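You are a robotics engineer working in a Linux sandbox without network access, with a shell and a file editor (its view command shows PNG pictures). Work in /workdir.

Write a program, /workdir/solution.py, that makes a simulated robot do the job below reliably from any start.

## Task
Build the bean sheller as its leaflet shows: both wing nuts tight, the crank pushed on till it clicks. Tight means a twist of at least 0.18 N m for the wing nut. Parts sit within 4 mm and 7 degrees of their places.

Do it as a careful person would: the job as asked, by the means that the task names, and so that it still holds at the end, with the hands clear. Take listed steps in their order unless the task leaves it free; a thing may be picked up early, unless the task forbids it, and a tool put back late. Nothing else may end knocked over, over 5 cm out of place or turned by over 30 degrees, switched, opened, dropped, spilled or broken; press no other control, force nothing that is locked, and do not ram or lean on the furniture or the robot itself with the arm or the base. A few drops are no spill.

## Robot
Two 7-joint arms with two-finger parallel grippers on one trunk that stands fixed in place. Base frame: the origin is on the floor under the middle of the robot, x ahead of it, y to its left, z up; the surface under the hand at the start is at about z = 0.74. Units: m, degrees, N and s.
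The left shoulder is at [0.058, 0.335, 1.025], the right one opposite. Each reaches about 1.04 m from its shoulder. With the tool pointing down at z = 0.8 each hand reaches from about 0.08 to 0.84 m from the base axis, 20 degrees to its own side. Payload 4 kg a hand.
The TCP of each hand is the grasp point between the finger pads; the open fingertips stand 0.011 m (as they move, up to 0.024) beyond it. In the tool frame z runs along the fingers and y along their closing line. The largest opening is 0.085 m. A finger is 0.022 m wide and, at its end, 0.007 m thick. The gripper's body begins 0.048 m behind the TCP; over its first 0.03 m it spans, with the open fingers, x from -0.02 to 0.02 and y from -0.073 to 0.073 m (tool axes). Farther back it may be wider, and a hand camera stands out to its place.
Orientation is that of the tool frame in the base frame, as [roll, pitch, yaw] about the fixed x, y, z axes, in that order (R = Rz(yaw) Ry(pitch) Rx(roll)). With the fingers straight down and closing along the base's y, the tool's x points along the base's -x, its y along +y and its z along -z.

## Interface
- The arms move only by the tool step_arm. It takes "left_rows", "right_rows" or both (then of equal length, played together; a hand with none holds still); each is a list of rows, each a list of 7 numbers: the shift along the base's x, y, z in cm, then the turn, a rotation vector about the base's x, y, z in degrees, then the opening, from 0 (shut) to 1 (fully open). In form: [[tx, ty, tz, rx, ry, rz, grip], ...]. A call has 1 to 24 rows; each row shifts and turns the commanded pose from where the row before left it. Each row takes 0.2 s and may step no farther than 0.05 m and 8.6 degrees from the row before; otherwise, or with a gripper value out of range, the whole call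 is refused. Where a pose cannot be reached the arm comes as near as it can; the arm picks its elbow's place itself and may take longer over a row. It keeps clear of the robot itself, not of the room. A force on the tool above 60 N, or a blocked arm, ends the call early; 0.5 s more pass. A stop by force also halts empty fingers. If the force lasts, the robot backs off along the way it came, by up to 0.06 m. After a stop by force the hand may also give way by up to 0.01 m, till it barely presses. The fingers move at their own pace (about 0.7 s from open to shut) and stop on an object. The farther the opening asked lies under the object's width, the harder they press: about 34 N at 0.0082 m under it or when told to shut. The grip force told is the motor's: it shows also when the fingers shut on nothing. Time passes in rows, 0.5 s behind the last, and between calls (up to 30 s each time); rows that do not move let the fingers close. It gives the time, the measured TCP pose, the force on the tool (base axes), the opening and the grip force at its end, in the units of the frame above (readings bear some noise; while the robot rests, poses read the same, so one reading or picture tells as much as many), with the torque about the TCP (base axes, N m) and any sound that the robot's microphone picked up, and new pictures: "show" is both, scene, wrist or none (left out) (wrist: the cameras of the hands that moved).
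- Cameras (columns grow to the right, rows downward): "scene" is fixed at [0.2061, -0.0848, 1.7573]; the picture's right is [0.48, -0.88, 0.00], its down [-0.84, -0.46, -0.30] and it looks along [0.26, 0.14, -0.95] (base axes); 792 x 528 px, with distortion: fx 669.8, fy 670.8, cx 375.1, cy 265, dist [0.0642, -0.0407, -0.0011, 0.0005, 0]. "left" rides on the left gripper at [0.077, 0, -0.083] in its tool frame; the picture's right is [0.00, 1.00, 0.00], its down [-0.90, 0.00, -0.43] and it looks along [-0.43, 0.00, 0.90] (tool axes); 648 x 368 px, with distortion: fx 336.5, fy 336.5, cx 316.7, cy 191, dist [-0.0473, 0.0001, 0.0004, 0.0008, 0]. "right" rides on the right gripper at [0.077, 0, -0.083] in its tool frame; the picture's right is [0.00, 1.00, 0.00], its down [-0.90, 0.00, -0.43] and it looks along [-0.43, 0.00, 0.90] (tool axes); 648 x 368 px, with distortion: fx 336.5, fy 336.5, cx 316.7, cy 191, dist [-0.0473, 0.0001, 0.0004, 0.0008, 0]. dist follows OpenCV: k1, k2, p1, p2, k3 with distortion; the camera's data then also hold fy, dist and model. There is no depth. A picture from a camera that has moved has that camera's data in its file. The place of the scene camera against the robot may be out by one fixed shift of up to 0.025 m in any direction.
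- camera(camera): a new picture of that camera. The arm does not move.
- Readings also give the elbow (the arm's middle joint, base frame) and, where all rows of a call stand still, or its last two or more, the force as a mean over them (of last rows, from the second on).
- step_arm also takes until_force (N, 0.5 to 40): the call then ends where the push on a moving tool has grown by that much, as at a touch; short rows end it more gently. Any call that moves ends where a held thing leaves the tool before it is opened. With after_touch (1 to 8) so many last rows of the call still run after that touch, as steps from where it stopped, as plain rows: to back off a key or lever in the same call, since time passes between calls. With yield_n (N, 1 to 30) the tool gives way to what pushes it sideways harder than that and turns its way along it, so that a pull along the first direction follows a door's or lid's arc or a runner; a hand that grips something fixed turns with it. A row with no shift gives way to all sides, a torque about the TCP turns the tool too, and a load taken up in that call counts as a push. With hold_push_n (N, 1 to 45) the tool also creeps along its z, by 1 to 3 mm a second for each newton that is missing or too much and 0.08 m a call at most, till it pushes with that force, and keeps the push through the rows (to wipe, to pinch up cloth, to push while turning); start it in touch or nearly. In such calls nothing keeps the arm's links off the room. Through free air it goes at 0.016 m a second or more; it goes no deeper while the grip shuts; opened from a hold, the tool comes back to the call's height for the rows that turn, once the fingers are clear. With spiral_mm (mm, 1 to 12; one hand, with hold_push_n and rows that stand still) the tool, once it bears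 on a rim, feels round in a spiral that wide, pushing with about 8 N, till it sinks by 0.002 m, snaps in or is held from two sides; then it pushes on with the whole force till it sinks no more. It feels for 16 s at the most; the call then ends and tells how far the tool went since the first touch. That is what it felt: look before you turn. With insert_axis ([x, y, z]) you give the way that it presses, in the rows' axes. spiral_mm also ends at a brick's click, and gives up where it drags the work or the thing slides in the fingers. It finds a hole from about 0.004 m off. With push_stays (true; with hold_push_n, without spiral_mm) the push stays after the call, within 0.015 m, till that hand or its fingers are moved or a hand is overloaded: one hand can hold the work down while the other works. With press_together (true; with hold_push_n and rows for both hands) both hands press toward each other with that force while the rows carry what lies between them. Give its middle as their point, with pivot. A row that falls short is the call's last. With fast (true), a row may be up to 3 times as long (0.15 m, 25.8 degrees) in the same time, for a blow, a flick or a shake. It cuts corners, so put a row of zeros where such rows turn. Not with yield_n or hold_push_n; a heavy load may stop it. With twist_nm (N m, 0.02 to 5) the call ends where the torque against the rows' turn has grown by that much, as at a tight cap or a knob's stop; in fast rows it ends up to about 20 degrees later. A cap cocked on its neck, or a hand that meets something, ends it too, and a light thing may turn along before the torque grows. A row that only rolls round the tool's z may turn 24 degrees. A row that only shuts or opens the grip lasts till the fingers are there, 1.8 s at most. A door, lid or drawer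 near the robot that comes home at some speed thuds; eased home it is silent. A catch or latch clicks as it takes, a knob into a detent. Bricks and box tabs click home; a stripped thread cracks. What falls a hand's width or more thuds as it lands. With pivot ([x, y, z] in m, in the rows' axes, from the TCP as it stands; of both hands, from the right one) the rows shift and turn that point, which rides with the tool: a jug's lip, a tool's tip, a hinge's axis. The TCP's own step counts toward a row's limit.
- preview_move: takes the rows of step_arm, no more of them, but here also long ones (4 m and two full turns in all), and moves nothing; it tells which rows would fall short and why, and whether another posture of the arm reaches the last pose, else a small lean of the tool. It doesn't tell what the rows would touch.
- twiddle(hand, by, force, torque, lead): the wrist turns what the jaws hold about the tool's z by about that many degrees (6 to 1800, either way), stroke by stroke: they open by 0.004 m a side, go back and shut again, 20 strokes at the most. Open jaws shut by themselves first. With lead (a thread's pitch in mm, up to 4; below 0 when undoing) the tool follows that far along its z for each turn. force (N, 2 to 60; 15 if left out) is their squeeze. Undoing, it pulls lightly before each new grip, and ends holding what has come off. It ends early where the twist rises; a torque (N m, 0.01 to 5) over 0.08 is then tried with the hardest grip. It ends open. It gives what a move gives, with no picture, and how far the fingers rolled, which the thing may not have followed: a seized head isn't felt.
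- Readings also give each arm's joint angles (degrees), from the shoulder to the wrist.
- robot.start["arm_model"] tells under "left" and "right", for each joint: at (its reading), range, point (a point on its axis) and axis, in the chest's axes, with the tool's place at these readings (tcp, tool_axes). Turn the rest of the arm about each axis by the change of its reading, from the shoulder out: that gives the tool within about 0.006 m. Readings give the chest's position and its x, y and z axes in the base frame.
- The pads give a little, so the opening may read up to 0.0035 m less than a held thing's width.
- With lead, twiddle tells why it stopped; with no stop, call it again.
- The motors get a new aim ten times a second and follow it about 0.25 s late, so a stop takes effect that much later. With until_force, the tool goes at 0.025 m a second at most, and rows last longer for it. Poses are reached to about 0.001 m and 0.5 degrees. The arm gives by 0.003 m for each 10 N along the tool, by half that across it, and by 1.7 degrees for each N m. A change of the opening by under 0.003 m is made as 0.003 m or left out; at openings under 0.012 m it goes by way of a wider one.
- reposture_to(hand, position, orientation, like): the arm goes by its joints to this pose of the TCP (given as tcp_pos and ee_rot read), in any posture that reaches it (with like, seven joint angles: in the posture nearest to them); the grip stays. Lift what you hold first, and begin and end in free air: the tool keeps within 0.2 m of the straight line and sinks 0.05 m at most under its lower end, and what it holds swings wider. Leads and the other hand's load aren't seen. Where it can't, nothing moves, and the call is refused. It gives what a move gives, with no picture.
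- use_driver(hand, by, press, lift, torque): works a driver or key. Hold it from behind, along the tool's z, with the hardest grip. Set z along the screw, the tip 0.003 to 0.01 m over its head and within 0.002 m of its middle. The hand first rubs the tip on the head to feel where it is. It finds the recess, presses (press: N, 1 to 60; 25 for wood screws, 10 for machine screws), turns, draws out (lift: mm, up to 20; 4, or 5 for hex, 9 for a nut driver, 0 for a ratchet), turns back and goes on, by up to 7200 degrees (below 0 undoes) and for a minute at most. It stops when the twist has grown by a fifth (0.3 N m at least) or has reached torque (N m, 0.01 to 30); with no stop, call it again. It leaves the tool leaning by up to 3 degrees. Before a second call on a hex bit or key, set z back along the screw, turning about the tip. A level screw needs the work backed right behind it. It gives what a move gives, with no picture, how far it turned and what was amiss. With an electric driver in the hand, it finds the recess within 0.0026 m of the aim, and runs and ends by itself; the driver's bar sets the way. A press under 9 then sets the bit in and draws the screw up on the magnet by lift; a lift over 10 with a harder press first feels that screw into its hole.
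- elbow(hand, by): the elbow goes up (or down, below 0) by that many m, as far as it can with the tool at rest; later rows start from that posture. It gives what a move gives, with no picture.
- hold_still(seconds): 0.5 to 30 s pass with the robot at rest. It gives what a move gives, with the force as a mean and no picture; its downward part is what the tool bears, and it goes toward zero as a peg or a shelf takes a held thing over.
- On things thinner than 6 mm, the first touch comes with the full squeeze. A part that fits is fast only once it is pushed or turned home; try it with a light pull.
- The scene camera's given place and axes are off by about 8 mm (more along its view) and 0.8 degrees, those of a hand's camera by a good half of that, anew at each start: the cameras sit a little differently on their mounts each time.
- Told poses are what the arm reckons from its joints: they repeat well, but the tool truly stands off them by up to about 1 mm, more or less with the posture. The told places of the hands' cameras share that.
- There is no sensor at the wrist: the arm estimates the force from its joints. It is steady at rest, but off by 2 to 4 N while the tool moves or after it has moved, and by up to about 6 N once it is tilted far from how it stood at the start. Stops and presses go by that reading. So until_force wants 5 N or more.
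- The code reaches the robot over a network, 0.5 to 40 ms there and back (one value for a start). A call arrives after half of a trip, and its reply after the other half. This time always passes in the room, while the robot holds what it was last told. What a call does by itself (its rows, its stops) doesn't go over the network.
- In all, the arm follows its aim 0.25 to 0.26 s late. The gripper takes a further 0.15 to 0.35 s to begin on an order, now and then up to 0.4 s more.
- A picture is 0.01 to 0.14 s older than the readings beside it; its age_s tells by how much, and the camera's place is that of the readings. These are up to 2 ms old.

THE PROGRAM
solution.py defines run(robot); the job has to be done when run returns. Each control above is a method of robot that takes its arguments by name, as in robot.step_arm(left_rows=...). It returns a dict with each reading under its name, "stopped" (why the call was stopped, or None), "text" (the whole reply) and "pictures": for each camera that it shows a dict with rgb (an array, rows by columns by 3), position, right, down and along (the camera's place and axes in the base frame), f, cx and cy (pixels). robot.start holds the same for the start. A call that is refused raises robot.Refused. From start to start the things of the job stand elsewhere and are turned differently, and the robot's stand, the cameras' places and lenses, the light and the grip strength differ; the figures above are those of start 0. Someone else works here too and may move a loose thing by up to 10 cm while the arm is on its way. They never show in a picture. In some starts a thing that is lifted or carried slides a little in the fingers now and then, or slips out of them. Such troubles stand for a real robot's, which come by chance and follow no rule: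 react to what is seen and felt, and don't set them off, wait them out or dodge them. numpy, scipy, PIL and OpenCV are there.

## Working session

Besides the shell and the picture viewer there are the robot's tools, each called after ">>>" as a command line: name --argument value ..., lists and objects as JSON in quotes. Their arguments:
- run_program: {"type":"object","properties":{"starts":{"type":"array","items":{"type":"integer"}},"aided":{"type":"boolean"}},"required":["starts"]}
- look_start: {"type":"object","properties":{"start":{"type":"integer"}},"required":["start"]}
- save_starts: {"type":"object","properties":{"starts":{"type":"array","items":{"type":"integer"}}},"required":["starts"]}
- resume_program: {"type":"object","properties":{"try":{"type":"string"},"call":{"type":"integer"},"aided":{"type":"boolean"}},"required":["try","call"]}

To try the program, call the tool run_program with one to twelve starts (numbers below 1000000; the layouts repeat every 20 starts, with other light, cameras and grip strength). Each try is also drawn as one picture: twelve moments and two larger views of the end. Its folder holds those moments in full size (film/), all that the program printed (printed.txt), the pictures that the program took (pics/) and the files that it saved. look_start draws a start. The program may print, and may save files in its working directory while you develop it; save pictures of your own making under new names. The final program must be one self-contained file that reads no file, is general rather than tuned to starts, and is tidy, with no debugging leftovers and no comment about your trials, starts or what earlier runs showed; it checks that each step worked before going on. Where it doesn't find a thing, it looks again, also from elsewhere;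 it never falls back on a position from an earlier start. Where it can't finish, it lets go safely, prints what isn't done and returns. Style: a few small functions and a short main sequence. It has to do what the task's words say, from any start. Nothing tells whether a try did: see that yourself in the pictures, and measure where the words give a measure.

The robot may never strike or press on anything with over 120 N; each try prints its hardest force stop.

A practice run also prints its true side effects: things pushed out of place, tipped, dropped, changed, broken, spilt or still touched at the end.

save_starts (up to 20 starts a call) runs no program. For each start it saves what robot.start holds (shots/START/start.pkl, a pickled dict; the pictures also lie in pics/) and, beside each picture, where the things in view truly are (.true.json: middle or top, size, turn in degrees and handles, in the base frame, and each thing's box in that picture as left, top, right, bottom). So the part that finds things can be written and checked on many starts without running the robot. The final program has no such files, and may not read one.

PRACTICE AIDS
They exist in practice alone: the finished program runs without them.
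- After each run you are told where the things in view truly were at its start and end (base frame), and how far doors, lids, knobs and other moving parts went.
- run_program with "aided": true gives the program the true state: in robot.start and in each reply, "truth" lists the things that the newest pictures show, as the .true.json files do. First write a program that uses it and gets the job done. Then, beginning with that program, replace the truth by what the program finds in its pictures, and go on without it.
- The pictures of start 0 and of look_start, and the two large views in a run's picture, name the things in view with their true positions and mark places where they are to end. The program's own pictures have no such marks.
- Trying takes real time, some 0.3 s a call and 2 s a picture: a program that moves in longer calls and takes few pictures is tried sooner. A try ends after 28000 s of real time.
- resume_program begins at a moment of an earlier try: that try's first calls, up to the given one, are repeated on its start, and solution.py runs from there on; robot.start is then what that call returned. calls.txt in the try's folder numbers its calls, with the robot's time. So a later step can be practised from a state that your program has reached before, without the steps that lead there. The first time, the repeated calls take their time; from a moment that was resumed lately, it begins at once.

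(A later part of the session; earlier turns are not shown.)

```bash
cd /workdir/dev; cat src/70_plan.py src/80_steps.py
```

```text
# ---------------------------------------------------------------- planning how to move a part

BITES = {(0, 14): 0, (0, 9): 0.7, (0, 5.5): 2, (0, 3): 4, (4.5, 4): 3.5, (-4.5, 4): 3.5, (5.5, 9): 3, (-5.5, 9): 3}
SPARES = {16: 0, 9: 1.5, 5: 3.5}
HOVER = 70
LIFT = np.outer((0, 15, 40), Z)
Move = namedtuple("Move", "cost arm part start end seat")


class Seat:
    """A part's place in the sheller.

    way: where the part has to pass, measured from its place; it begins to engage at the last of these.
    mate: the earlier seat whose part guides it in.   turns: the ways round that it may go in.
    nudges: the sideways shifts that it is eased through on its way home, so that it catches on nothing.
    push: the force that it may take to get it in, in N.
    """

    def __init__(self, kind, point, way, mate=None, turns=None, nudges=(), push=6):
        self.kind, self.T, self.mate, self.part = kind, pose(point), mate, None
        self.way, self.turns, self.nudges = np.array(way, float).reshape(-1, 3), turns or kind.alike, nudges
        self.out, self.push = unit(self.way[-1]), push


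@cache
def grasps(kind):
    """The cost, the width and the tool's pose in the part's frame, for each way to hold the part."""
    found = {}
    for (point, axis, width, cost), sign, angle, (aside, bite) in itertools.product(kind.grips, BOTH, range(0, 360, 15), BITES):
        y, z = sign * axis, turn(axis, angle) @ np.roll(axis, 1)
        grasp = pose(point, np.c_[np.cross(y, z), y, z]) @ pose((aside, 0, bite - tip_reach(width)))
        found.setdefault(min(tuple(np.round(flip @ grasp, 2).flat) for flip in kind.flips), (cost + BITES[aside, bite], width, grasp))
    return list(found.values())


def lying_nut_grasps(nut):
    """Like grasps, for a nut on its side: level grips on the wing tips, with the pads just clear of the table."""
    width, floor = NUT.grips[0][2], apply(nut.T, NUT.shape.corners)[:, 2].min()
    outward, outline = unit(nut.T[:3, 2] * (1, 1, 0)), pads(round(width)).pieces[0].corners[:6] * (1, 0, 1)
    for sign, lean in itertools.product(BOTH, range(0, 46, 15)):
        y = np.cross(Z, outward)
        z = turn(y, lean) @ -Z
        R = np.c_[np.cross(sign * y, z), sign * y, z]
        lowest = np.array(sorted(outline @ R.T, key=lambda corner: corner[2])[:2])
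        yield 0, width, inv(nut.T) @ pose(np.r_[apply(nut.T, Z * 16)[:2] - lowest[:, :2].mean(0), floor + 1.3 - lowest[0, 2]], R)


def lying_nut(part):
    return part.kind is NUT and part.T[2, 2] < 0.7


def holds(part):
    """The ways to hold the part as it lies."""
    if lying_nut(part):
        return [*lying_nut_grasps(part), *(grasp for grasp in grasps(NUT) if grasp[1] < 30)]
    return grasps(part.kind)


def lean_cost(T, weight):
    lean, roll = np.degrees(np.arccos(np.clip(-T[2, 2], -1, 1))), np.degrees(np.arcsin(min(1, abs(T[2, 1]))))
    return weight * ((lean / 15) ** 1.5 + roll / 10) if lean < 66 else np.inf


class Site:
    """A pose at which the hand might take up or put down a part, with a first cost; way holds the shifts that it passes."""

    def __init__(self, cost, kind, part, grasp, width, solids, way):
        self.cost, self.kind, self.part, self.tool, self.width, self.solids, self.way = cost, kind, part, part @ grasp, width, solids, way

    @cached_property
    def room(self):
        """The cost of the hand's nearness to other things as it comes, shuts or opens and leaves; and the opening for that."""
        shut, options = 4, [(np.inf, self.width)]
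        for by in self.way:
            shut = clearance(hand_at(shifted(self.tool, by), self.width), self.solids, shut) if shut > 0.9 else 0
        for spare, cost in SPARES.items() if shut > 0.9 else ():
            gap, opening = shut, min(self.width + spare, WIDEST)
            for by in (0, 12, 30, HOVER):
                gap = clearance(hand_at(backed(self.tool, by), opening), [(self.kind.shape, self.part), *self.solids], gap)
            options.append((cost + 4 - gap if gap > 0.9 else np.inf, opening))
            if gap == shut:
                break
        return min(options)

    @property
    def opening(self):
        return self.room[1]

    def reach(self, arm):
        return arm.reach([backed(self.tool, HOVER), self.tool, shifted(self.tool, self.way[-1])])


def best_site(arm, sites, bound):
    """The whole cost of the best of the sites for this arm, and that site; None unless it costs less than the bound."""
    best = None
    for site in sites:
        if site.cost < bound and (cost := site.cost + site.room[0] + arm.wariness(site.tool)) < bound:
            if (cost := cost + site.reach(arm)[0]) < bound:
                best, bound = (cost, site), cost - 0.3
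    return best


def sites(kind, options, grasp, width, solids, way, weight):
    """The sites for those of the options (cost, part's pose) at which the hand does not lean too far, the cheapest first."""
    costed = [(cost + lean_cost(P @ grasp, weight), P) for cost, P in options]
    return sorted((Site(cost, kind, P, grasp, width, solids, way) for cost, P in costed if np.isfinite(cost)), key=lambda site: site.cost)


def best_move(bench, part, goals, seat=None, bound=40):
    """The best way to bring the part to one of the goals (cost, pose), or None."""
    kind, best, candidates, solids = part.kind, None, [], bench.solids(part)
    way, weight = (LIFT, 0.5) if seat is None else (np.r_[LIFT[:2], seat.way[::-1]], 3 if kind is NUT else 1)
    lying = [(0, part.T @ A) for A in kind.alike]
    for cost, width, grasp in holds(part):
        if (starts := sites(kind, lying, grasp, width, solids, LIFT, 0.5)) and (ends := sites(kind, goals, grasp, width, solids, way, weight)):
            candidates.append((cost, starts, ends))
    arms = bench.arms[1:] if seat and kind is CRANK else bench.arms
    for (cost, starts, ends), arm in itertools.product(sorted(candidates, key=lambda c: c[0] + c[1][0].cost + c[2][0].cost), arms):
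        fewer, more = (starts, ends) if seat is None else (ends, starts)
        first = best_site(arm, fewer, bound - cost - more[0].cost)
        if second := first and best_site(arm, more, bound - cost - first[0]):
            start, end = (first[1], second[1]) if seat is None else (second[1], first[1])
            best = Move(cost + first[0] + second[0], arm, part, start, end, seat)
            bound = best.cost - 0.3
    return best


def cheapest(bench, options, seat=None, bound=40):
    """The best move for any of the options (part, goals), or None."""
    best = None
    for part, goals in options:
        best = best_move(bench, part, goals, seat, best.cost if best else bound) or best
    return best


def seat_goals(seat):
    """The poses at which a part may be let go into the seat, with their costs."""
    return [(0.15 * height, shifted(seat.T @ A, Z * height)) for height in range(seat.kind.fall, -1, -3) for A in seat.turns]


def spot_goals(bench, part, ups):
    """Poses on free spots of the mat, with one of these directions of the part up."""
    spots, others = grid(np.arange(-160, 81, 30), np.arange(-330, 331, 30), [MAT + 4]), [(BASE, pose()), (STANDS, pose()), *bench.things(part)]
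    gaps = np.min([shape.distance(apply(inv(T), spots * (1, 1, 0) + Z * z)) for shape, T in others for z in (MAT + 4, 15, 50)], axis=0)
    room = gaps - np.linalg.norm((part.kind.shape.high - part.kind.shape.low)[:2]) / 2
    costs, goals = np.where(room > 12, np.maximum(0, 55 - room) / 12 + np.abs(spots[:, 1]) / 150, np.inf), []
    while len(goals) < 32 * len(ups) and np.isfinite(cost := costs.min()):
        spot = spots[costs.argmin()]
        goals += [(cost, resting(part.kind, turn(Z, yaw) @ upright(up), spot, MAT)) for up in ups for yaw in range(0, 360, 45)]
        costs[np.linalg.norm(spots - spot, axis=1) < 80] = np.inf
    return goals


def next_move(bench, seat, parts):
    """The move that takes one of the parts to the seat, or else one that sets it down so that it is easier to take."""
    if move := cheapest(bench, [(part, seat_goals(seat)) for part in parts if not lying_nut(part)], seat, 22):
        return move
    for ups in ([Z], [up for up in seat.kind.rests if abs(up[2]) < 0.1]):
        if move := cheapest(bench, [(part, spot_goals(bench, part, ups)) for part in parts if ups]):
            return move
    raise Snag(f"there is no way to take the {seat.kind.name}")


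def seats():
    """The seats in the leaflet's order."""
    frames = [Seat(FRAME, (0, y, 0), Z * STUD_TOP) for y in (62, -62)]
    brass, white, black = ([Seat(kind, frame.T[:3, 3] + Z * z, Z * (118 - z), frame, nudges=np.outer((2.2, 1), unit(frame.T[:3, 3])))
                            for frame in frames] for kind, z in ((BRASS, 40), (WHITE, 56), (BLACK, 87)))
    lower, upper = (Seat(kind, Z * z, [Z * (125 - z), Z * 7], nudges=np.outer((2.5, -2.5, 0), Y))
                    for kind, z in ((BLACK_ROLLER, 56), (WHITE_ROLLER, 87)))
    across = [pose(R=turn(Z, 90 * s)) @ flip for s in BOTH for flip in BUFFER.flips]
    return [*frames, *brass, lower, *white, upper, *black,
            *(Seat(BUFFER, below.T[:3, 3] + Z * 13, [Z * 20, Z * 11], below, across, push=13) for below in black),
            Seat(PAN, (66, 0, 0), Z * 6, nudges=1.8 * np.array([X + Y, Y - X, -X - Y, X - Y, 0 * X])), Seat(CHUTE, (-51.9, 0, 0), Z * 17.5),
            Seat(PLATE, Z * 118, Z * 21.5), *(Seat(NUT, (*at, THREAD_TOP), Z * 7, turns=[pose(R=turn(Z, a)) for a in range(0, 360, 45)]) for at in STUDS),
            Seat(GUARD, (0, 104, 0), [(0, 40, 19), Z * 19, Z * 11.5]),
            Seat(CRANK, (0, -82, 87), -Y * 18, upper, [pose(R=turn(Y, a)) for a in range(0, 360, 15)])]


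# ---------------------------------------------------------------- handling parts

IN_HAND = spread((1, 0.5, 0.8), (1, 3, 1))
ON_BASE = spread((1, 1, 0.7), 0.2)
SEATED = spread((0.7, 0.7, 0.1), (0.2, 0.2, 1))
SLIDES = grid(np.arange(-10, 10.5), [0], np.arange(-6, 14.5))
PITCH, TIGHT = 1, 0.42
TAPS = sorted(grid((0, 1, -1), (0, 1, -1, 2, -2), [0]), key=np.linalg.norm)
PLAY = grid(np.arange(-1.5, 2), np.arange(-1.5, 2), [0])


def look_at_load(bench, arm):
    """A view in which the hold on the load has been measured afresh."""
    view, shape, pinch = arm.look(), arm.load.kind.held, Z * 12
    tool, view.tool = view.tool, pose()
    swings = sorted(np.arange(-8, 9) * np.clip(90 / shape.radius, 1.5, 3), key=abs)
    trials = [pose(pinch, turn(Y, swing)) @ pose(-pinch) @ arm.hold for swing in swings]
    trials += [arm.hold @ pose(R=turn(Z, a)) for a in range(-24, 25, 6) if arm.load.kind is NUT]
    others = [(other, inv(tool) @ T) for other, T in bench.fixtures() if clearance(hand_at(tool, arm.width), [(other, T)], 25) < 25]
    hold, seen = locate(shape, trials, SLIDES, [view], others, IN_HAND, apply(inv(arm.hold), pinch))
    note("in hand", show(pose(Z * -12) @ hold @ inv(arm.hold) @ pose(Z * 12)), seen, arm.width, wrong(arm.load, tool @ hold, tool))  # dev
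    arm.hold, view.tool = hold, tool
    if seen < 0.12:
        raise Snag(f"the {arm.load.kind.name} does not sit in the fingers as it should")
    return view


def take(bench, move):
    """Picks the part up and lifts it."""
    arm, part, site = move.arm, move.part, move.start
    grasp = inv(site.part) @ site.tool
    arm.grip(site.opening)
    arm.travel(backed(site.tool, HOVER), site.reach(arm)[1])
    T, edges = bench.check(part, site.part, [arm.look()], FLAT)
    note("before grasp", show(T) - show(site.part), edges, wrong(part, T))  # dev
    if edges < SEEN or apart(T @ grasp, site.tool)[0] > 5:
        raise Snag(f"the {part.kind.name} is not where it was")
    part.T = T
    arm.move(backed(T @ grasp, 35))
    arm.move(T @ grasp, 3, until_force=7)
    arm.settle(T @ grasp)
    arm.grip(site.width - 9)
    note("gripped", arm.width, arm.read("grip_force"), arm.force, show(inv(T @ grasp) @ arm.tool))  # dev
    if abs(arm.width - site.width + 0.5) > min(3.5, site.width / 2):
        raise Snag(f"the {part.kind.name} is not between the fingers")
    arm.load, arm.hold = part, shifted(inv(grasp), (inv(arm.tool) @ T @ grasp)[:3, 3] * (1, 0, 1))
    arm.move(shifted(arm.tool, Z * 25), 5)
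    look_at_load(bench, arm)


def seat_as_seen(bench, arm, seat):
    """The correction that takes the seat's drawn place to where this arm finds it now."""
    view = look_at_load(bench, arm)
    load = [(arm.load.kind.shape, view.tool @ arm.hold)]
    fix, share = fit(BASE, pose(), [view], bench.things() + load, prior=ON_BASE, pivot=seat.T[:3, 3])
    note("base seen", show(inv(seat.T) @ fix @ seat.T), share)  # dev
    if seat.mate:
        mate = seat.mate.part
        T, share = fit(mate.kind.shape, fix @ mate.T, [view], [(BASE, fix), *bench.things(mate), *load], (4, 3, 3, 2, 2, 2), SEATED)
        note("mate seen", show(inv(mate.T) @ inv(fix) @ T), share)  # dev
        fix = T @ inv(mate.T)
    return fix


def approach(move):
    """Where the load has to pass on its way in, measured from where it is let go; it waits at the first of these."""
    way = move.seat.way - Z * (move.end.part[2, 3] - move.seat.T[2, 3])
    return [way[0] + move.seat.out * 20, *way[:-1], way[-1] + move.seat.out * 8, way[-1] + move.seat.out * 3]


def bring(move):
    """Carries the load to where it waits before its seat."""
    arm = move.arm
    hover = shifted(move.end.part, approach(move)[0]) @ inv(arm.hold)
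    arm.travel(hover, arm.reach([hover, move.end.part @ inv(arm.hold)])[1])


def line_up(bench, move):
    """Takes the load on to the mouth of its seat and gives its goal there."""
    arm, goal = move.arm, seat_as_seen(bench, move.arm, move.seat) @ move.end.part
    for by in approach(move)[1:]:
        arm.move(shifted(goal, by) @ inv(arm.hold), 4, until_force=8)
    arm.settle(shifted(goal, by) @ inv(arm.hold))
    return goal


def hold_down(arm):
    """Presses on the top plate with the shut fingertips and keeps up the push."""
    tool = pose((0, 15, PLATE_TOP), turn(X, -15) @ turn(Z, -90) @ DOWN) @ pose(-Z * tip_reach(4))
    arm.grip(4)
    arm.travel(backed(tool, 30), arm.reach([backed(tool, 30), tool])[1], alone=False)
    arm.move(backed(tool, 7))
    arm.play([np.zeros(6)] * 10, hold_push_n=35, push_stays=True)
    if arm.force[2] < 20:
        raise Snag("the sheller is not held down")


def shortfall(arm, seat, goal):
    return (arm.carried[:3, 3] - goal[:3, 3]) @ seat.out


def sink(arm, seat, goal):
    """Eases the load toward its goal, and lightly onto its seat, till it is there or bears on something; tells how far it is short."""
    beyond = 1.5 * ((goal[:3, 3] - seat.T[:3, 3]) @ seat.out < 2) + 0.3 * (seat.push - 6)
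    stopped = arm.carry(shifted(goal, -seat.out * beyond), 2, until_force=seat.push)
    note("sink", stopped and stopped[:60], show(inv(goal) @ arm.carried), arm.force)  # dev
    return shortfall(arm, seat, goal)


def feel_round(arm, seat, goal):
    """Lets the load find its way in from where it bears on a rim; gives the goal in line with that."""
    arm.look()  # dev
    arm.play([np.zeros(6)] * 2, hold_push_n=8, spiral_mm=4, insert_axis=(arm.chain.frame[:3, :3].T @ -seat.out).tolist())
    note("spiral", show(inv(goal) @ arm.carried), arm.force)  # dev
    return pose(arm.carried[:3, 3] - seat.out * shortfall(arm, seat, goal), goal[:3, :3])


def tap_round(arm, seat, goal):
    """Tries the load beside the rim that it bears on, without dragging it; gives the goal in line with the way in."""
    short = shortfall(arm, seat, goal)
    for by in TAPS:
        arm.carry(shifted(arm.carried, seat.out * 4), 2)
        arm.settle(shifted(goal, by + seat.out * (short + 4)) @ inv(arm.hold))
        arm.carry(shifted(goal, by + seat.out * (short - 4)), 2, until_force=seat.push)
        note("tap", by, show(inv(goal) @ arm.carried), arm.force)  # dev
        if shortfall(arm, seat, goal) < short - 3:
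            return shifted(goal, by)
    raise Snag(f"the {seat.kind.name} finds no way in")


def insert(arm, seat, goal):
    """Lowers the load to its goal; tells whether it got there."""
    for _ in range(4):
        if (short := sink(arm, seat, goal)) < 7 and len(seat.nudges):
            for nudge in seat.nudges:
                stopped = arm.carry(shifted(goal, nudge + seat.out * (max(0, shortfall(arm, seat, goal)) - 1.5)), 1, until_force=10)
                note("nudge", bool(stopped), show(inv(goal) @ arm.carried), arm.force)  # dev
            short = sink(arm, seat, shifted(goal, seat.nudges[-1]))
        if short < 2:
            return True
        goal = (tap_round if seat.kind is GUARD else feel_round)(arm, seat, goal)
    return False


def let_go(arm, opening):
    arm.relax()
    part, part.T = arm.load, arm.carried
    arm.load = None
    arm.grip(opening)
    arm.move(backed(arm.tool, 25), 5)
    arm.move(backed(arm.tool, HOVER - 25))
    return part


def set_down(bench, arm, site):
    hover = shifted(site.part, Z * 35) @ inv(arm.hold)
    arm.travel(hover, arm.reach([hover, site.tool])[1])
    stopped = arm.carry(shifted(site.part, -Z * 3), 2, until_force=5)
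    note("set down", stopped and stopped[:60], show(inv(site.part) @ arm.carried), arm.force)  # dev
    part = let_go(arm, site.opening)
    part.T, part.studied = site.part, False


def inspect(bench, arm, part, seat, T):
    """Whether two views show the part in its seat, at T; else the part is taken to be where they do show it."""
    shape, others, centre = part.kind.shape, bench.fixtures(part), apply(T, part.kind.shape.centre)
    views = [arm.look(), arm.look_at(centre, 130 + 1.5 * shape.radius, -60 * np.sign(round(centre[1] / 30) or arm.side), -20)]
    for view in views:
        view.tool = inv(fit(BASE, pose(), [view], [*others[1:], (shape, T)], prior=ON_BASE, pivot=centre)[0]) @ view.tool
    trials = [shifted(T, seat.out * z) for z in range(0, part.kind.fall + 12, 2)]
    trials += [pose(centre + Z * 2.6, turn(X, s * 3)) @ pose(-centre) @ T for s in BOTH if shape.radius > 50]
    found, seen = locate(shape, trials, PLAY, views, others, spread((0.8, 0.8, 2), 2), shape.centre, 0.003)
    moved = apply(found - T, shape.corners) + 0
    note("seated", show(pose(-centre) @ found @ inv(T) @ pose(centre)), seen, np.max(moved @ seat.out), wrong(part, T))  # dev
    part.T = T
    return True


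def press_home(arm, part):
    """Presses the part down with the shut fingertips."""
    top = apply(part.T, part.kind.shape.corners)[:, 2].max()
    tool = pose((*part.centre[:2], top + tip_reach(4)), upright(-arm.tool[:3, 2]) @ arm.tool[:3, :3])
    arm.grip(4)
    arm.move(backed(tool, 16))
    stopped = arm.step(backed(tool, -6), 2, until_force=16)
    note("pressed", bool(stopped), show(inv(tool) @ arm.tool), arm.force)  # dev
    arm.move(backed(tool, 45))
    arm.grip(WIDEST)


def put_in(bench, move):
    arm, seat = move.arm, move.seat
    bring(move)
    if not insert(arm, seat, line_up(bench, move)):
        raise Snag(f"the {seat.kind.name} does not go in")
    part = let_go(arm, move.end.opening)
    R = upright(part.T[:3, 2]) @ part.T[:3, :3] if seat.kind is NUT else move.end.part[:3, :3]
    part.T = pose(move.end.part[:3, 3] + Z * (seat.T[2, 3] - move.end.part[2, 3]), R)
    if seat.kind is BUFFER:
        press_home(arm, part)
    if inspect(bench, arm, part, seat, part.T):
        part.seat, seat.part = seat, part


def best_posture(bench, tools):
    """Of these tool poses, the one that an arm can come down on best: that arm, the pose and the joint angles above it."""
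    options = [(arm, tool, *arm.reach([backed(tool, 30), tool])) for arm in bench.arms for tool in tools]
    arm, tool, cost, joints = min(options, key=lambda o: o[2] + (0 if o[3] is None else np.abs(o[3][6]) / 30))
    if joints is None:
        raise Snag("neither arm can reach the place")
    return arm, tool, joints


def comes_tight(arm):
    """Whether the twist on the nut holds up as it is turned on by small steps."""
    twists = []
    while len(twists) < 8:
        arm.roll(3, 3)
        twists.append(arm.twist)
        note("twist", arm.twist, arm.width)  # dev
        if len(twists) > 1 and min(twists[-2:]) > TIGHT:
            return True
    return False


def screw_down(bench, nut):
    """Turns the nut down its stud by half turns of the wings until it is tight."""
    arm, halfway, joints = best_posture(bench, [nut.T @ pose(Z * (11.2 + tip_reach(3)), turn(Z, 90 * s) @ DOWN) for s in BOTH])
    tool = halfway @ pose(R=turn(Z, -90))
    arm.grip(46)
    arm.travel(backed(halfway, 30), joints)
    arm.roll(-90, 22.5)
    for _ in range(24):
        arm.move(tool, 5)
        arm.settle(tool)
        arm.grip(0)
        if not 2 < arm.width < 7:
            raise Snag("the wings are not between the fingers")
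        turned = 0
        while turned < 175 and arm.roll(180 - turned, 10, PITCH / 2 * (1 - turned / 180), twist_nm=TIGHT):
            tight, turned = comes_tight(arm), apart(tool, arm.tool)[1]
            note("stopped", tight, turned, show(arm.tool), wrong(nut, nut.T))  # dev
            if tight:
                nut.T = pose(np.r_[nut.T[:2, 3], PLATE_TOP], arm.tool[:3, :3] @ DOWN)
                arm.grip(20)
                return arm.move(backed(arm.tool, HOVER))
        arm.grip(46)
        arm.roll(-180, 22.5)
        tool = backed(tool, -PITCH / 2 * (tool[2, 3] - tip_reach(3) > PLATE_TOP + 11.2))
    raise Snag("the wing nut does not come tight")


def put_aside(bench, arm):
    """Sets the load down on a free spot, however it is held."""
    kind = arm.load.kind
    options = sites(kind, spot_goals(bench, arm.load, kind.rests), inv(arm.hold), arm.width, bench.solids(), LIFT, 0.5)
    if not (best := best_site(arm, options, np.inf)):
        raise Snag(f"there is no room to put the {kind.name} down")
    set_down(bench, arm, best[1])


def recover(bench, move):
    """Frees the hand after a snag and finds out afresh where the loose parts are."""
    arm, point = move.arm, move.arm.tool[:3, 3]
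    arm.look()  # dev
    with suppress(Snag):
        arm.relax()
    if arm.load and arm.pinching:
        with suppress(Snag):
            return put_aside(bench, arm)
    if arm.load:
        bench.parts.remove(arm.load)
        arm.load = None
    arm.grip(max(arm.opening, min(move.start.opening, arm.width + 16)))
    arm.step(backed(arm.tool, 25), 5)
    bench.look_around(arm.tool[:3, 3])


def fit_in(bench, seat):
    for _ in range(8):
        move = next_move(bench, seat, bench.candidates(seat.kind))
        note("move", seat.kind.name, move.arm.name, round(move.cost, 1), show(move.start.tool), show(move.end.tool), bool(move.seat))  # dev
        try:
            take(bench, move)
            put_in(bench, move) if move.seat else set_down(bench, move.arm, move.end)
        except Snag as snag:
            note("SNAG", snag)  # dev
            recover(bench, move)
        if seat.part:
            return
    raise Snag(f"the {seat.kind.name} could not be fitted")
```

```bash
cd /workdir/dev; for f in build.py harness.py e6.py e7.py e9.py e10.py off.py dry.py ed.py shots.py v1.py v2.py i1.py k2.py; do echo "=== $f"; cat $f; done
```

```text
=== build.py
import sys,glob,re
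t=''.join(open(f).read() for f in sorted(glob.glob('/workdir/dev/src/*.py')))
if sys.argv[1]=='final': t=''.join(l for l in t.splitlines(True) if not l.rstrip().endswith('# dev'))
else: t+=open('/workdir/dev/harness.py').read()+open(f'/workdir/dev/{sys.argv[1]}').read()
compile(t,'s','exec');open('/workdir/solution.py','w').write(t);print(len(t.splitlines()),'lines')
=== harness.py


# ================= dev harness
import pickle, time, json, os, sys, glob, traceback
np.set_printoptions(precision=2,suppress=True,linewidth=200)
SPY=None
def show(T): return np.r_[T[:3,3],np.degrees(rotvec(T[:3,:3]))].round(2)
def note(*a):
    with open('log.txt','a') as f:
        print(f'[{SPY.n} {SPY.t:.0f}s]',*[round(float(x),2) if isinstance(x,(float,np.floating)) else x for x in a],file=f)
def wrong(part,T,tool=None):
    L=SPY.truth
    if isinstance(L,dict): L=L.get('things') or [t for l in L.values() for t in l]
    L=[t for t in L or [] if part.kind.name in t['name']]
    if not L: return ''
    o=inv(SPY.bench.arms[0].chain.frame)[:3,3];o=np.array([round((o[0]-3)/50)*50+3,round((o[1]-40)/50)*50+40,766])
    c=apply(T,part.kind.shape.centre);t=min(L,key=lambda t:np.linalg.norm(np.array(t['centre'])*1000-o-c));e=np.array(t['centre'])*1000-o-c
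    return f"TRUE {(e if tool is None else e@tool[:3,:3]).round(1)} tilt {t.get('tilt')} vs {np.degrees(np.arccos(min(1,abs(T[2,2])))):.0f}"
class Spy:
    def __init__(s,robot):
        global SPY
        s._r=robot;s.n=0;s.start=robot.start;s.Refused=robot.Refused;s.t=robot.start['time_s'];s.bench=None;s.truth=None;SPY=s
    def __getattr__(s,k):
        f=getattr(s._r,k)
        def g(**kw):
            s.n+=1
            r=f(**kw);s.t=r.get('time_s',s.t)
            if k=='camera': s.truth=r.get('truth')
            h=kw.get('hand') or kw.get('camera') or ('left' if 'left_rows' in kw else 'right')
            ls=[l for l in r['text'].split('\n') if not l.startswith(('left_','right_','time_s','chest','truth'))]
            with open('texts.txt','a') as o: print(s.n,k,h,{a:b for a,b in kw.items() if 'rows' not in a and a not in('hand','camera','like','position','orientation','insert_axis')},'|',' / '.join(ls)[:500],*[r.get(f'{h}_{x}') for x in('tcp_pos','ft_force','wrist_torque','gripper_width','grip_force')],file=o)
            if k=='camera' and s.bench:
                a=next(a for a in s.bench.arms if a.name==kw['camera'])
                with open('shots.pkl','ab') as o: pickle.dump(dict(n=s.n,arm=a.name,tool=a.tool,mount=a.mount.copy(),width=a.width,load=a.load and a.load.kind.name,hold=a.hold,parts=[(p.kind.name,p.T) for p in s.bench.parts if p is not a.load]),o)
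            return r
        return g
def save(b,S,tag):
    st=dict(t=SPY.t,n=SPY.n,tag=tag,pos=[b.reading['left_tcp_pos'],b.reading['right_tcp_pos']],leaf=b.leaflet,
        arms=[(a.chain.frame,a.mount,a.opening,a.load and b.parts.index(a.load),a.hold) for a in b.arms],
        parts=[(p.kind.name,p.T,p.seat and S.index(p.seat)+1) for p in b.parts],model={k:SPY.start[k] for k in ('arm_model','chest position')})
    pickle.dump(st,open(f'state_{SPY.n:04d}.pkl','wb'));note('== saved',tag)
def restore(robot,S):
    for f in sorted(glob.glob('/workdir/runs/*/state_*.pkl'))[::-1]:
        st=pickle.load(open(f,'rb'))
        if abs(st['t']-robot.start['time_s'])<1 and np.allclose(st['pos'],[robot.start['left_tcp_pos'],robot.start['right_tcp_pos']],atol=1e-3): break
    else: raise Exception('no state')
    robot.start=dict(robot.start,**st['model']);robot.n=st['n'];b=Bench(robot);K={k.name:k for k in KIT};b.leaflet=st['leaf']
    for name,T,i in st['parts']:
        p=Part(K[name],T);b.parts.append(p)
        if i: p.seat=S[i-1];S[i-1].part=p
    for a,(fr,m,o,l,h) in zip(b.arms,st['arms']):
        a.chain.frame,a.mount,a.opening,a.hold=fr,m,o,h;a.load=None if l is None else b.parts[l]
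    note('restored',f);return b
def begin(robot):
    robot=Spy(robot);S=seats()
    if robot.t>0: b=robot.bench=restore(robot,S)
    else:
        b=robot.bench=Bench(robot);b.survey();b.arms[0].grip(b.arms[0].opening);save(b,S,'survey')
    return b,S
=== e6.py
def run(robot):
    b,S=begin(robot)
    try:
        for i,seat in enumerate(S[:15]):
            if seat.part: continue
            fit_in(b,seat);b.arms[0].grip(b.arms[0].opening);save(b,S,f'{i} {seat.kind.name}')
    except Snag as e: print('snag',e);note('SNAG',e)
    print('cpu',time.process_time())
=== e7.py
def run(robot):
    b,S=begin(robot)
    try:
        for i,seat in enumerate(S[:18]):
            if seat.part: continue
            fit_in(b,seat)
            if seat.kind is NUT: screw_down(b,seat.part)
            b.arms[0].grip(b.arms[0].opening);save(b,S,f'{i} {seat.kind.name}')
        seat=S[18]
        move = next_move(b, seat,b.candidates(seat.kind))
        note("move", seat.kind.name, move.arm.name, round(move.cost, 1), show(move.start.tool), show(move.end.tool), bool(move.seat))
        take(b,move);arm=move.arm
        goal=bring(b,move);arm.look();arm.grip(arm.opening);save(b,S,'crank before shaft')
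        sink(arm,seat,goal);arm.look()
    except Snag as e: print('snag',e);note('SNAG',e)
    print('cpu',time.process_time())
=== e9.py
def run(robot):
    b,S=begin(robot)
    L,R=b.arms
    tr=lambda:[(t['name'],t['centre'],t['yaw'],t.get('foot_top_z')) for t in SPY.truth if t['name'] in('sheller crank','top plate','white roller')]
    try:
        seat=S[18]
        move = next_move(b, seat,b.candidates(seat.kind))
        note("move", seat.kind.name, move.arm.name, round(move.cost, 1), show(move.start.tool), show(move.end.tool), bool(move.seat))
        take(b,move);arm=move.arm
        bring(move);hold_down(L)
        goal=line_up(b,move);arm.look();arm.grip(arm.opening);save(b,S,'crank before shaft');note('goal',show(goal))
        s=sink(arm,seat,goal);arm.look();note(wrong(arm.load,arm.carried))
        if s>14:
            goal=feel_round(arm,seat,goal);s=sink(arm,seat,goal);arm.look();note(wrong(arm.load,arm.carried))
        arm.grip(arm.opening);save(b,S,'crank on shaft')
        for k in range(20):
            st=R.play([np.r_[Y*2,0,0,0],np.zeros(6)])
            note('push',st,show(inv(goal)@arm.carried),R.force,L.force,L.tool[:3,3],R.width)
            v=R.look();note(tr())
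            if 'click' in b.reading['text'] or R.force[1]<-52: note(b.reading['text'],list(b.reading));break
        for k in range(6):
            if R.force[1]<-5: R.play([np.r_[R.force*.4,0,0,0],np.zeros(6)])
        R.look();note(tr(),show(inv(goal)@arm.carried),R.force)
        R.grip(R.opening);save(b,S,'crank clicked')
        part=let_go(R,move.end.opening);part.seat=seat;R.look();note(tr())
        L.move(backed(L.tool,40));L.park()
        R.look_at(np.array([0,-110,70]),200,60,-20);note(tr())
        R.look_at(np.array([0,-110,70]),200,0,20);note(tr())
        R.park()
    except Snag as e: print('snag',e);note('SNAG',e)
    print('cpu',time.process_time())
=== e10.py
def run(robot):
    b,S=begin(robot)
    L,R=b.arms
    try:
        seat=S[18]
        part=let_go(R,36);R.look();note(wrong(part,part.T),[t for t in SPY.truth if 'crank' in t['name']])
        robot.hold_still(seconds=3);R.look();note([t for t in SPY.truth if 'crank' in t['name']])
        part.T=pose((0,-86,87),turn(Y,-90));part.seat=seat
        R.look_at(np.array([0,-110,70]),200,60,-20);note([t for t in SPY.truth if 'crank' in t['name']])
        L.grip(4);R.grip(4)
        hold=pose((0,15,PLATE_TOP),turn(X,-15)@turn(Z,-90)@DOWN)@pose(-Z*tip_reach(4))
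        c,j=L.reach([backed(hold,30),hold]);note(c,j,show(hold),hold[:3,0],hold[:3,2])
        L.travel(backed(hold,30),j);L.move(backed(hold,6))
        st=L.play([np.zeros(6)]*10,hold_push_n=35,push_stays=True);note(st,L.force,show(inv(hold)@L.tool))
        push=pose((0,-112,87),turn(X,15)@turn(Z,90)@DOWN)@pose((10,0,2-tip_reach(4)))
        c,j=R.reach([shifted(push,Z*60),push]);note(c,j,show(push),push[:3,0],push[:3,2])
        up,over,j=R.route(shifted(push,Z*60-Y*8),j)
        R.move(up);R.reposture(over,j);R.move(shifted(push,-Y*8));R.look();R.grip(4);save(b,S,'before push')
        st=R.step(shifted(push,Y*10),2,until_force=8);note(st,show(R.tool)-show(push),R.force,L.force)
        for k in range(14):
            st=R.play([np.r_[Y*2,0,0,0],np.zeros(6)])
            note('push',st,(show(R.tool)-show(push))[:3],R.force,L.force,L.tool[:3,3],{k:v for k,v in b.reading.items() if 'sound' in k or 'hear' in k})
            v=R.look();note([(t['name'],t['centre']) for t in SPY.truth if t['name'] in('sheller crank','top plate','white roller')])
            if 'click' in b.reading['text'] or R.force[1]<-50: note(b.reading['text'],list(b.reading));break
        R.move(shifted(R.tool,-Y*20));R.move(shifted(R.tool,Z*60));L.move(backed(hold,40));R.grip(85)
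        R.look_at(np.array([0,-110,70]),200,60,-20);note([t for t in SPY.truth if 'crank' in t['name']])
        L.park();R.park()
    except Snag as e: print('snag',e);note('SNAG',e)
    print('cpu',time.process_time())
=== off.py
"offline bench from a saved state"
from dry import *
def bench_at(f):
    st=pickle.load(open(f if f[0]=='/' else '/workdir/runs/'+f,'rb'));n=int(f.split('start')[1].split('/')[0])%20
    R=Fake(n);b=Bench(R);b.reading=R.r;S=seats();K={k.name:k for k in KIT};b.leaflet=st['leaf']
    for name,T,i in st['parts']:
        p=Part(K[name],T);b.parts.append(p)
        if i: p.seat=S[i-1];S[i-1].part=p
    for a,(fr,m,o,l,h) in zip(b.arms,st['arms']): a.chain.frame,a.mount=fr,m
    for a in b.arms: a.park()
    return b,S
def tell(m):
    tl=lambda T:int(round(np.degrees(np.arccos(np.clip(-T[2,2],-1,1)))))
    H=inv(m.start.part)@m.start.tool
    return f"{m.arm.name[0]} cost {m.cost:4.1f} room ({m.start.room[0]:.1f} {m.end.room[0]:.1f}) w {m.start.width} open {m.start.opening} {m.end.opening} lean {tl(m.start.tool)} {tl(m.end.tool)} tip {backed(H,-tip_reach(m.start.width))[:3,3].round()} end part {show(m.end.part)} tool z {m.end.tool[:3,2].round(2)} x {m.end.tool[:3,0].round(2)} seat {bool(m.seat)}"
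=== dry.py
from tools import *
import sys
src('10','20','30','35','40','50','60','70',g=globals())
def note(*a): pass
def show(T): return np.r_[T[:3,3],np.degrees(rotvec(T[:3,:3]))].round(1)
class Fake:
    class Refused(Exception): pass
    def __init__(s,n):
        s.start=pickle.load(open(f'/workdir/shots/{n}/start.pkl','rb'));s.r=dict(s.start);s.c={};s.q={};s.t=0
        for a in ('left','right'):
            s.c[a]=Chain(s.start['arm_model'][a],s.start['chest position']);s.c[a].frame=pose();s.q[a]=np.array(s.start[a+'_joint angles']);s.up(a)
    def up(s,a):
        T=s.c[a].forward(s.q[a])[0];s.r=dict(s.r)
        s.r.update({a+'_tcp_pos':T[:3,3]/1000,a+'_ee_rot':Rotation.from_matrix(T[:3,:3]).as_euler('xyz',degrees=True),a+'_joint angles':s.q[a],'stopped':None});return s.r
    def step_arm(s,**k):
        a='left' if 'left_rows' in k else 'right';rows=np.array(k[a+'_rows']);T=s.c[a].forward(s.q[a])[0]
        for r in rows:
            T=twisted(T,np.r_[r[:3]*10,np.radians(r[3:6])]);s.q[a]=s.c[a].follow(s.q[a],T,1)
            if s.c[a].slack(s.q[a])<0: print('   LIMIT',a,s.q[a])
        s.t+=0.2*len(rows)+.5
        s.r[a+'_gripper_width']=max(rows[-1,6]*0.085,getattr(s,'w',0)/1000);return s.up(a)
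    def reposture_to(s,hand,position,like,orientation):
        q=s.c[hand].follow(np.array(like),pose(np.array(position)*1000,Rotation.from_euler('xyz',orientation,degrees=True).as_matrix()))
        s.t+=np.abs(q-s.q[hand]).max()/20+.5;s.q[hand]=q;return s.up(hand)
ONLY=[x for x in os.environ.get("ONLY","").split(",") if x]
RUNS=sorted(glob.glob('/workdir/runs/00[789]_*'))
def one(i):
    run=RUNS[i];n=int(run.split('start')[1])%20;out=[];t00=time.time()
    R=Fake(n);b=Bench(R);b.reading=R.r
    cal=pickle.load(open('cal.pkl','rb'))
    for a in b.arms: a.chain.frame=inv(cal[run,a.name][0])
    b.leaflet=pickle.load(open('leaf.pkl','rb'))[run];K={k.name:k for k in KIT}
    b.parts=[Part(K[f[0]],levelled(K[f[0]],f[1])) for f in pickle.load(open(f'found_{run[-7:]}.pkl','rb'))]
    for a in b.arms: a.park()
    tl=lambda T:int(round(np.degrees(np.arccos(np.clip(-T[2,2],-1,1)))))
    for seat in seats():
        if ONLY and seat.kind.name not in ONLY:
            p=b.loose(seat.kind)[0];p.T,p.seat=seat.T,seat;continue
        for k in range(4):
            t0=time.time()
            try: m=next_move(b,seat,b.loose(seat.kind))
            except Snag as e:
                out.append(f'  FAIL {e}');p=b.loose(seat.kind)[0];p.T,p.seat=seat.T,seat;break
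            a=m.arm;err=''
            try:
                a.grip(m.start.opening);a.travel(backed(m.start.tool,HOVER),m.start.reach(a)[1]);a.move(m.start.tool)
                R.w=m.start.width;a.grip(0);a.load,a.hold=m.part,inv(m.start.tool)@m.start.part;a.move(shifted(a.tool,Z*25))
                G=seat.T@inv(seat.T)@m.end.tool
                top=shifted(m.end.tool,(seat.way[0]+seat.out*20-Z*(m.end.part[2,3]-seat.T[2,3])) if m.seat else Z*30)
                a.travel(top,a.reach([top,m.end.tool])[1]);a.move(m.end.tool)
            except Snag as e: err='SNAG '+str(e)
            a.load=None;R.w=0;m.part.T,m.part.seat=m.end.part,m.seat
            if m.seat: m.part.T=shifted(m.end.part,Z*(seat.T[2,3]-m.end.part[2,3]))
            a.grip(m.end.opening)
            if not err: a.move(backed(a.tool,HOVER))
            H=inv(m.start.part)@m.start.tool
            out.append(f"  {seat.kind.name:14s}{a.name[0]} cost {m.cost:4.1f} ({m.start.room[0]:.1f} {m.end.room[0]:.1f}) w {m.start.width} open {m.start.opening} {m.end.opening} lean {tl(m.start.tool)} {tl(m.end.tool)} tip {backed(H,-tip_reach(m.start.width))[:3,3].round()} "+(f"fall {m.end.part[2,3]-seat.T[2,3]:.0f}" if m.seat else f"spot {m.end.part[:2,3].round()}")+f" {time.time()-t0:.1f}s {err}")
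            if m.seat: break
            if k==3: out.append('  FAIL loop');m.part.T,m.part.seat=seat.T,seat
    return '\n'.join([f'{run[-7:]} sim {R.t:.0f} cpu {time.time()-t00:.0f}']+out)
if __name__=='__main__':
    from multiprocessing import Pool
    cv2.setNumThreads(1)
    with Pool(2) as p:
        for t in p.imap(one,[int(a) for a in sys.argv[1:]]): print(t,flush=True)
=== ed.py
import glob
def sub(f,a,b,n=1):
    f=glob.glob(f'/workdir/dev/src/{f}*')[0] if f[0].isdigit() else f
    t=open(f).read();assert a in t,(f,a);open(f,'w').write(t.replace(a,b,n))
def cut(f,a,b,new):
    'replace from a up to (not including) b'
    f=glob.glob(f'/workdir/dev/src/{f}*')[0] if f[0].isdigit() else f
    t=open(f).read();i=t.index(a);j=t.index(b,i+1) if b else len(t);open(f,'w').write(t[:i]+new+t[j:])
=== shots.py
from tools import *
src('10','20','30','35',g=globals())
KN={k.name:k for k in KIT}
def show(T): return np.r_[T[:3,3],np.degrees(rotvec(T[:3,:3]))].round(2)
def shots(run):
    run=run if run[0]=='/' else '/workdir/runs/'+run
    S=[];f=open(run+'/shots.pkl','rb')
    while True:
        try: S.append(pickle.load(f))
        except EOFError: break
    fs=[p for p in sorted(glob.glob(run+'/pics/*t.png'),key=lambda p:int(os.path.basename(p).split('_')[0]))][-len(S):]
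    for s,p in zip(S,fs): s['file']=p
    return {s['n']:s for s in S}
def view(s): return View(loadpic(s['file']),s['tool'],s['mount'],s['width'])
def draw(s,k=1.4,model=True,crop=None):
    v=view(s);im=cv2.resize(v.rgb,None,fx=k,fy=k,interpolation=cv2.INTER_CUBIC)
    items=[(BASE,pose())]+[(KN[n].shape,T) for n,T in s['parts']]+([(KN[s['load']].shape,s['tool']@s['hold'])] if s['load'] else [])
    if model:
        for it in items:
            for p in (v.project(v.edge_points(*it,[o for o in items if o is not it])[0])+.5)*k-.5: cv2.circle(im,(int(p[0]*8),int(p[1]*8)),6,(255,0,255),-1,cv2.LINE_AA,3)
    if crop: im=im[int(crop[1]*k):int(crop[3]*k),int(crop[0]*k):int(crop[2]*k)].copy()
    cv2.putText(im,str(s['n']),(5,20),0,.7,(255,255,0),2)
    return im
if __name__=='__main__':
    import sys
    a=sys.argv[1:];model='m' in a;a=[x for x in a if x!='m'];ims=[]
    for x in a:
        if '_' in x: S=shots(x)
        else: ims.append(draw(S[max(n for n in S if n<=int(x))],1.2 if len(a)<7 else .8,model))
    sheet(ims,cols=2 if len(a)<7 else 3)
=== v1.py
from shots import *
import sys
ims=[]
for a in sys.argv[1:]:
    run,n,*p=a.split(':');S=shots(run);s=S[max(k for k in S if k<=int(n))];v=view(s)
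    P=np.array([float(x) for x in p[0].split(',')]);c=v.project(P[:3]);r=P[3]*336/np.linalg.norm(v.camera[:3,3]-P[:3])
    k=400/(2*r);M=np.array([[k,0,200-k*c[0]],[0,k,200-k*c[1]]])
    im=cv2.warpAffine(v.rgb,M,(400,400),flags=cv2.INTER_CUBIC);im=(255*(im/255.)**0.8).astype(np.uint8)
    if len(p)>1:
        items=[(BASE,pose())]+[(KN[n].shape,T) for n,T in s['parts']]+([(KN[s['load']].shape,s['tool']@s['hold'])] if s['load'] else [])
        for it in items:
            for q in v.project(v.edge_points(*it,[o for o in items if o is not it])[0])@M[:,:2].T+M[:,2]: cv2.circle(im,(int(q[0]*8),int(q[1]*8)),6,(255,0,255),-1,cv2.LINE_AA,3)
    cv2.putText(im,f'{run[-2:]} {s["n"]}',(5,20),0,.6,(255,255,0),2);ims.append(im)
sheet(ims,cols=4)
=== v2.py
from shots import *
import sys
# in-hand crops: run:n[:m]
ims=[]
for a in sys.argv[1:]:
    run,n,*p=a.split(':');S=shots(run);s=S[max(k for k in S if k<=int(n))];v=view(s)
    sh=KN[s['load']].shape;T=s['tool']@s['hold'];P=apply(s['tool'],(0,0,18));c=v.project(P);r=float(p[0] if p and p[0] else 25)*336/np.linalg.norm(v.camera[:3,3]-P)
    k=400/(2*r);M=np.array([[k,0,200-k*c[0]],[0,k,200-k*c[1]]])
    im=cv2.warpAffine(v.rgb,M,(400,400),flags=cv2.INTER_CUBIC);im=(255*(im/255.)**0.8).astype(np.uint8)
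    if len(p)<2:
        for q in v.project(v.edge_points(sh,T)[0])@M[:,:2].T+M[:,2]: cv2.circle(im,(int(q[0]*8),int(q[1]*8)),7,(0,255,255),-1,cv2.LINE_AA,3)
    cv2.putText(im,f'{run[-2:]} {s["n"]}',(5,20),0,.6,(255,255,0),2);ims.append(im)
sheet(ims,cols=4)
=== i1.py
from shots import *
import re,sys
src('70',g=globals())
ON_BASE = spread((1, 1, 0.7), 0.2);PLAY = grid(np.arange(-1.5, 2), np.arange(-1.5, 2), [0])
def insp(views,kind,T,others):
    shape=kind.shape;centre=apply(T,shape.centre)
    trials = [shifted(T, Z * z) for z in range(0, kind.fall + 12, 2)]
    trials += [pose(centre + Z * 2.6, turn(X, s * 3)) @ pose(-centre) @ T for s in BOTH if shape.radius > 50]
    found, seen = locate(shape, trials, PLAY, views, others, spread((0.8, 0.8, 2), 2), shape.centre, 0.003)
    s=Search(kind,views,others);sums,full=s.evidence(found,range(len(views)))
    return f"{seen:.2f} up {apply(found-T,shape.corners)[:,2].max():5.1f} tint {sums[1,0]/full[1]:.2f}"
def one(run):
    S=shots(run);ns=sorted(S);out=[];SE=seats()
    N=[int(m.group(1)) for m in re.finditer(r'\[(\d+) \d+s\] seated',open(f'/workdir/runs/{run}/log.txt').read())]
    st=pickle.load(open(sorted(glob.glob(f'/workdir/runs/{run}/state_*'))[-1],'rb'))
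    P={i-1:(KN[n],T) for n,T,i in st['parts'] if i}
    if 12 in P: P[12]=(PAN,pose((66,0,0)))
    def vs(i):
        V=[view(S[n]) for n in ns[ns.index(N[i])-1:ns.index(N[i])+1]]
        for v in V: v.tool=inv(fit(BASE,pose(),[v],[(P[j][0].shape,P[j][1]) for j in range(i+1)],prior=ON_BASE,pivot=apply(P[i][1],P[i][0].shape.centre))[0])@v.tool
        return V
    prev={2:0,3:1,5:2,6:3,8:5,9:6,10:8,11:9,4:3,7:4,14:7,13:7,12:7}
    for i in range(15):
        oth=lambda k:[(BASE,pose())]+[(P[j][0].shape,P[j][1]) for j in range(k)]
        kind,T=P[i];V=vs(i)
        l=f"{i:2d} {kind.name:14s} {run[9:]:3s} good {insp(V,kind,T,oth(i))} | low4 {insp(V,kind,shifted(T,-Z*4),oth(i))}"
        if i in prev: l+=f" | absent {insp(vs(prev[i]),kind,T,oth(prev[i]+1))}"
        out.append(l)
    return out
if __name__=='__main__':
    from multiprocessing import Pool
    cv2.setNumThreads(1)
    with Pool(2) as p: print('\n'.join(sorted(sum(p.map(one,[f'012_start{s}' for s in (0,21,22,23,36,6)]),[]))))
=== k2.py
from off import *
for s in (36,0,21,22,23,6):
    b,S=bench_at(sorted(glob.glob(f'/workdir/runs/012_start{s}/state_*'))[-1])
    for i in (15,16,17):
        if b.loose(S[i].kind):
            p=b.loose(S[i].kind)[0];p.seat=S[i];p.T=S[i].T if i==17 else pose((*S[i].T[:2,3],126),turn(Z,60))
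    t=time.time();m=next_move(b,S[18],b.loose(CRANK));print(s,tell(m),round(time.time()-t))
```

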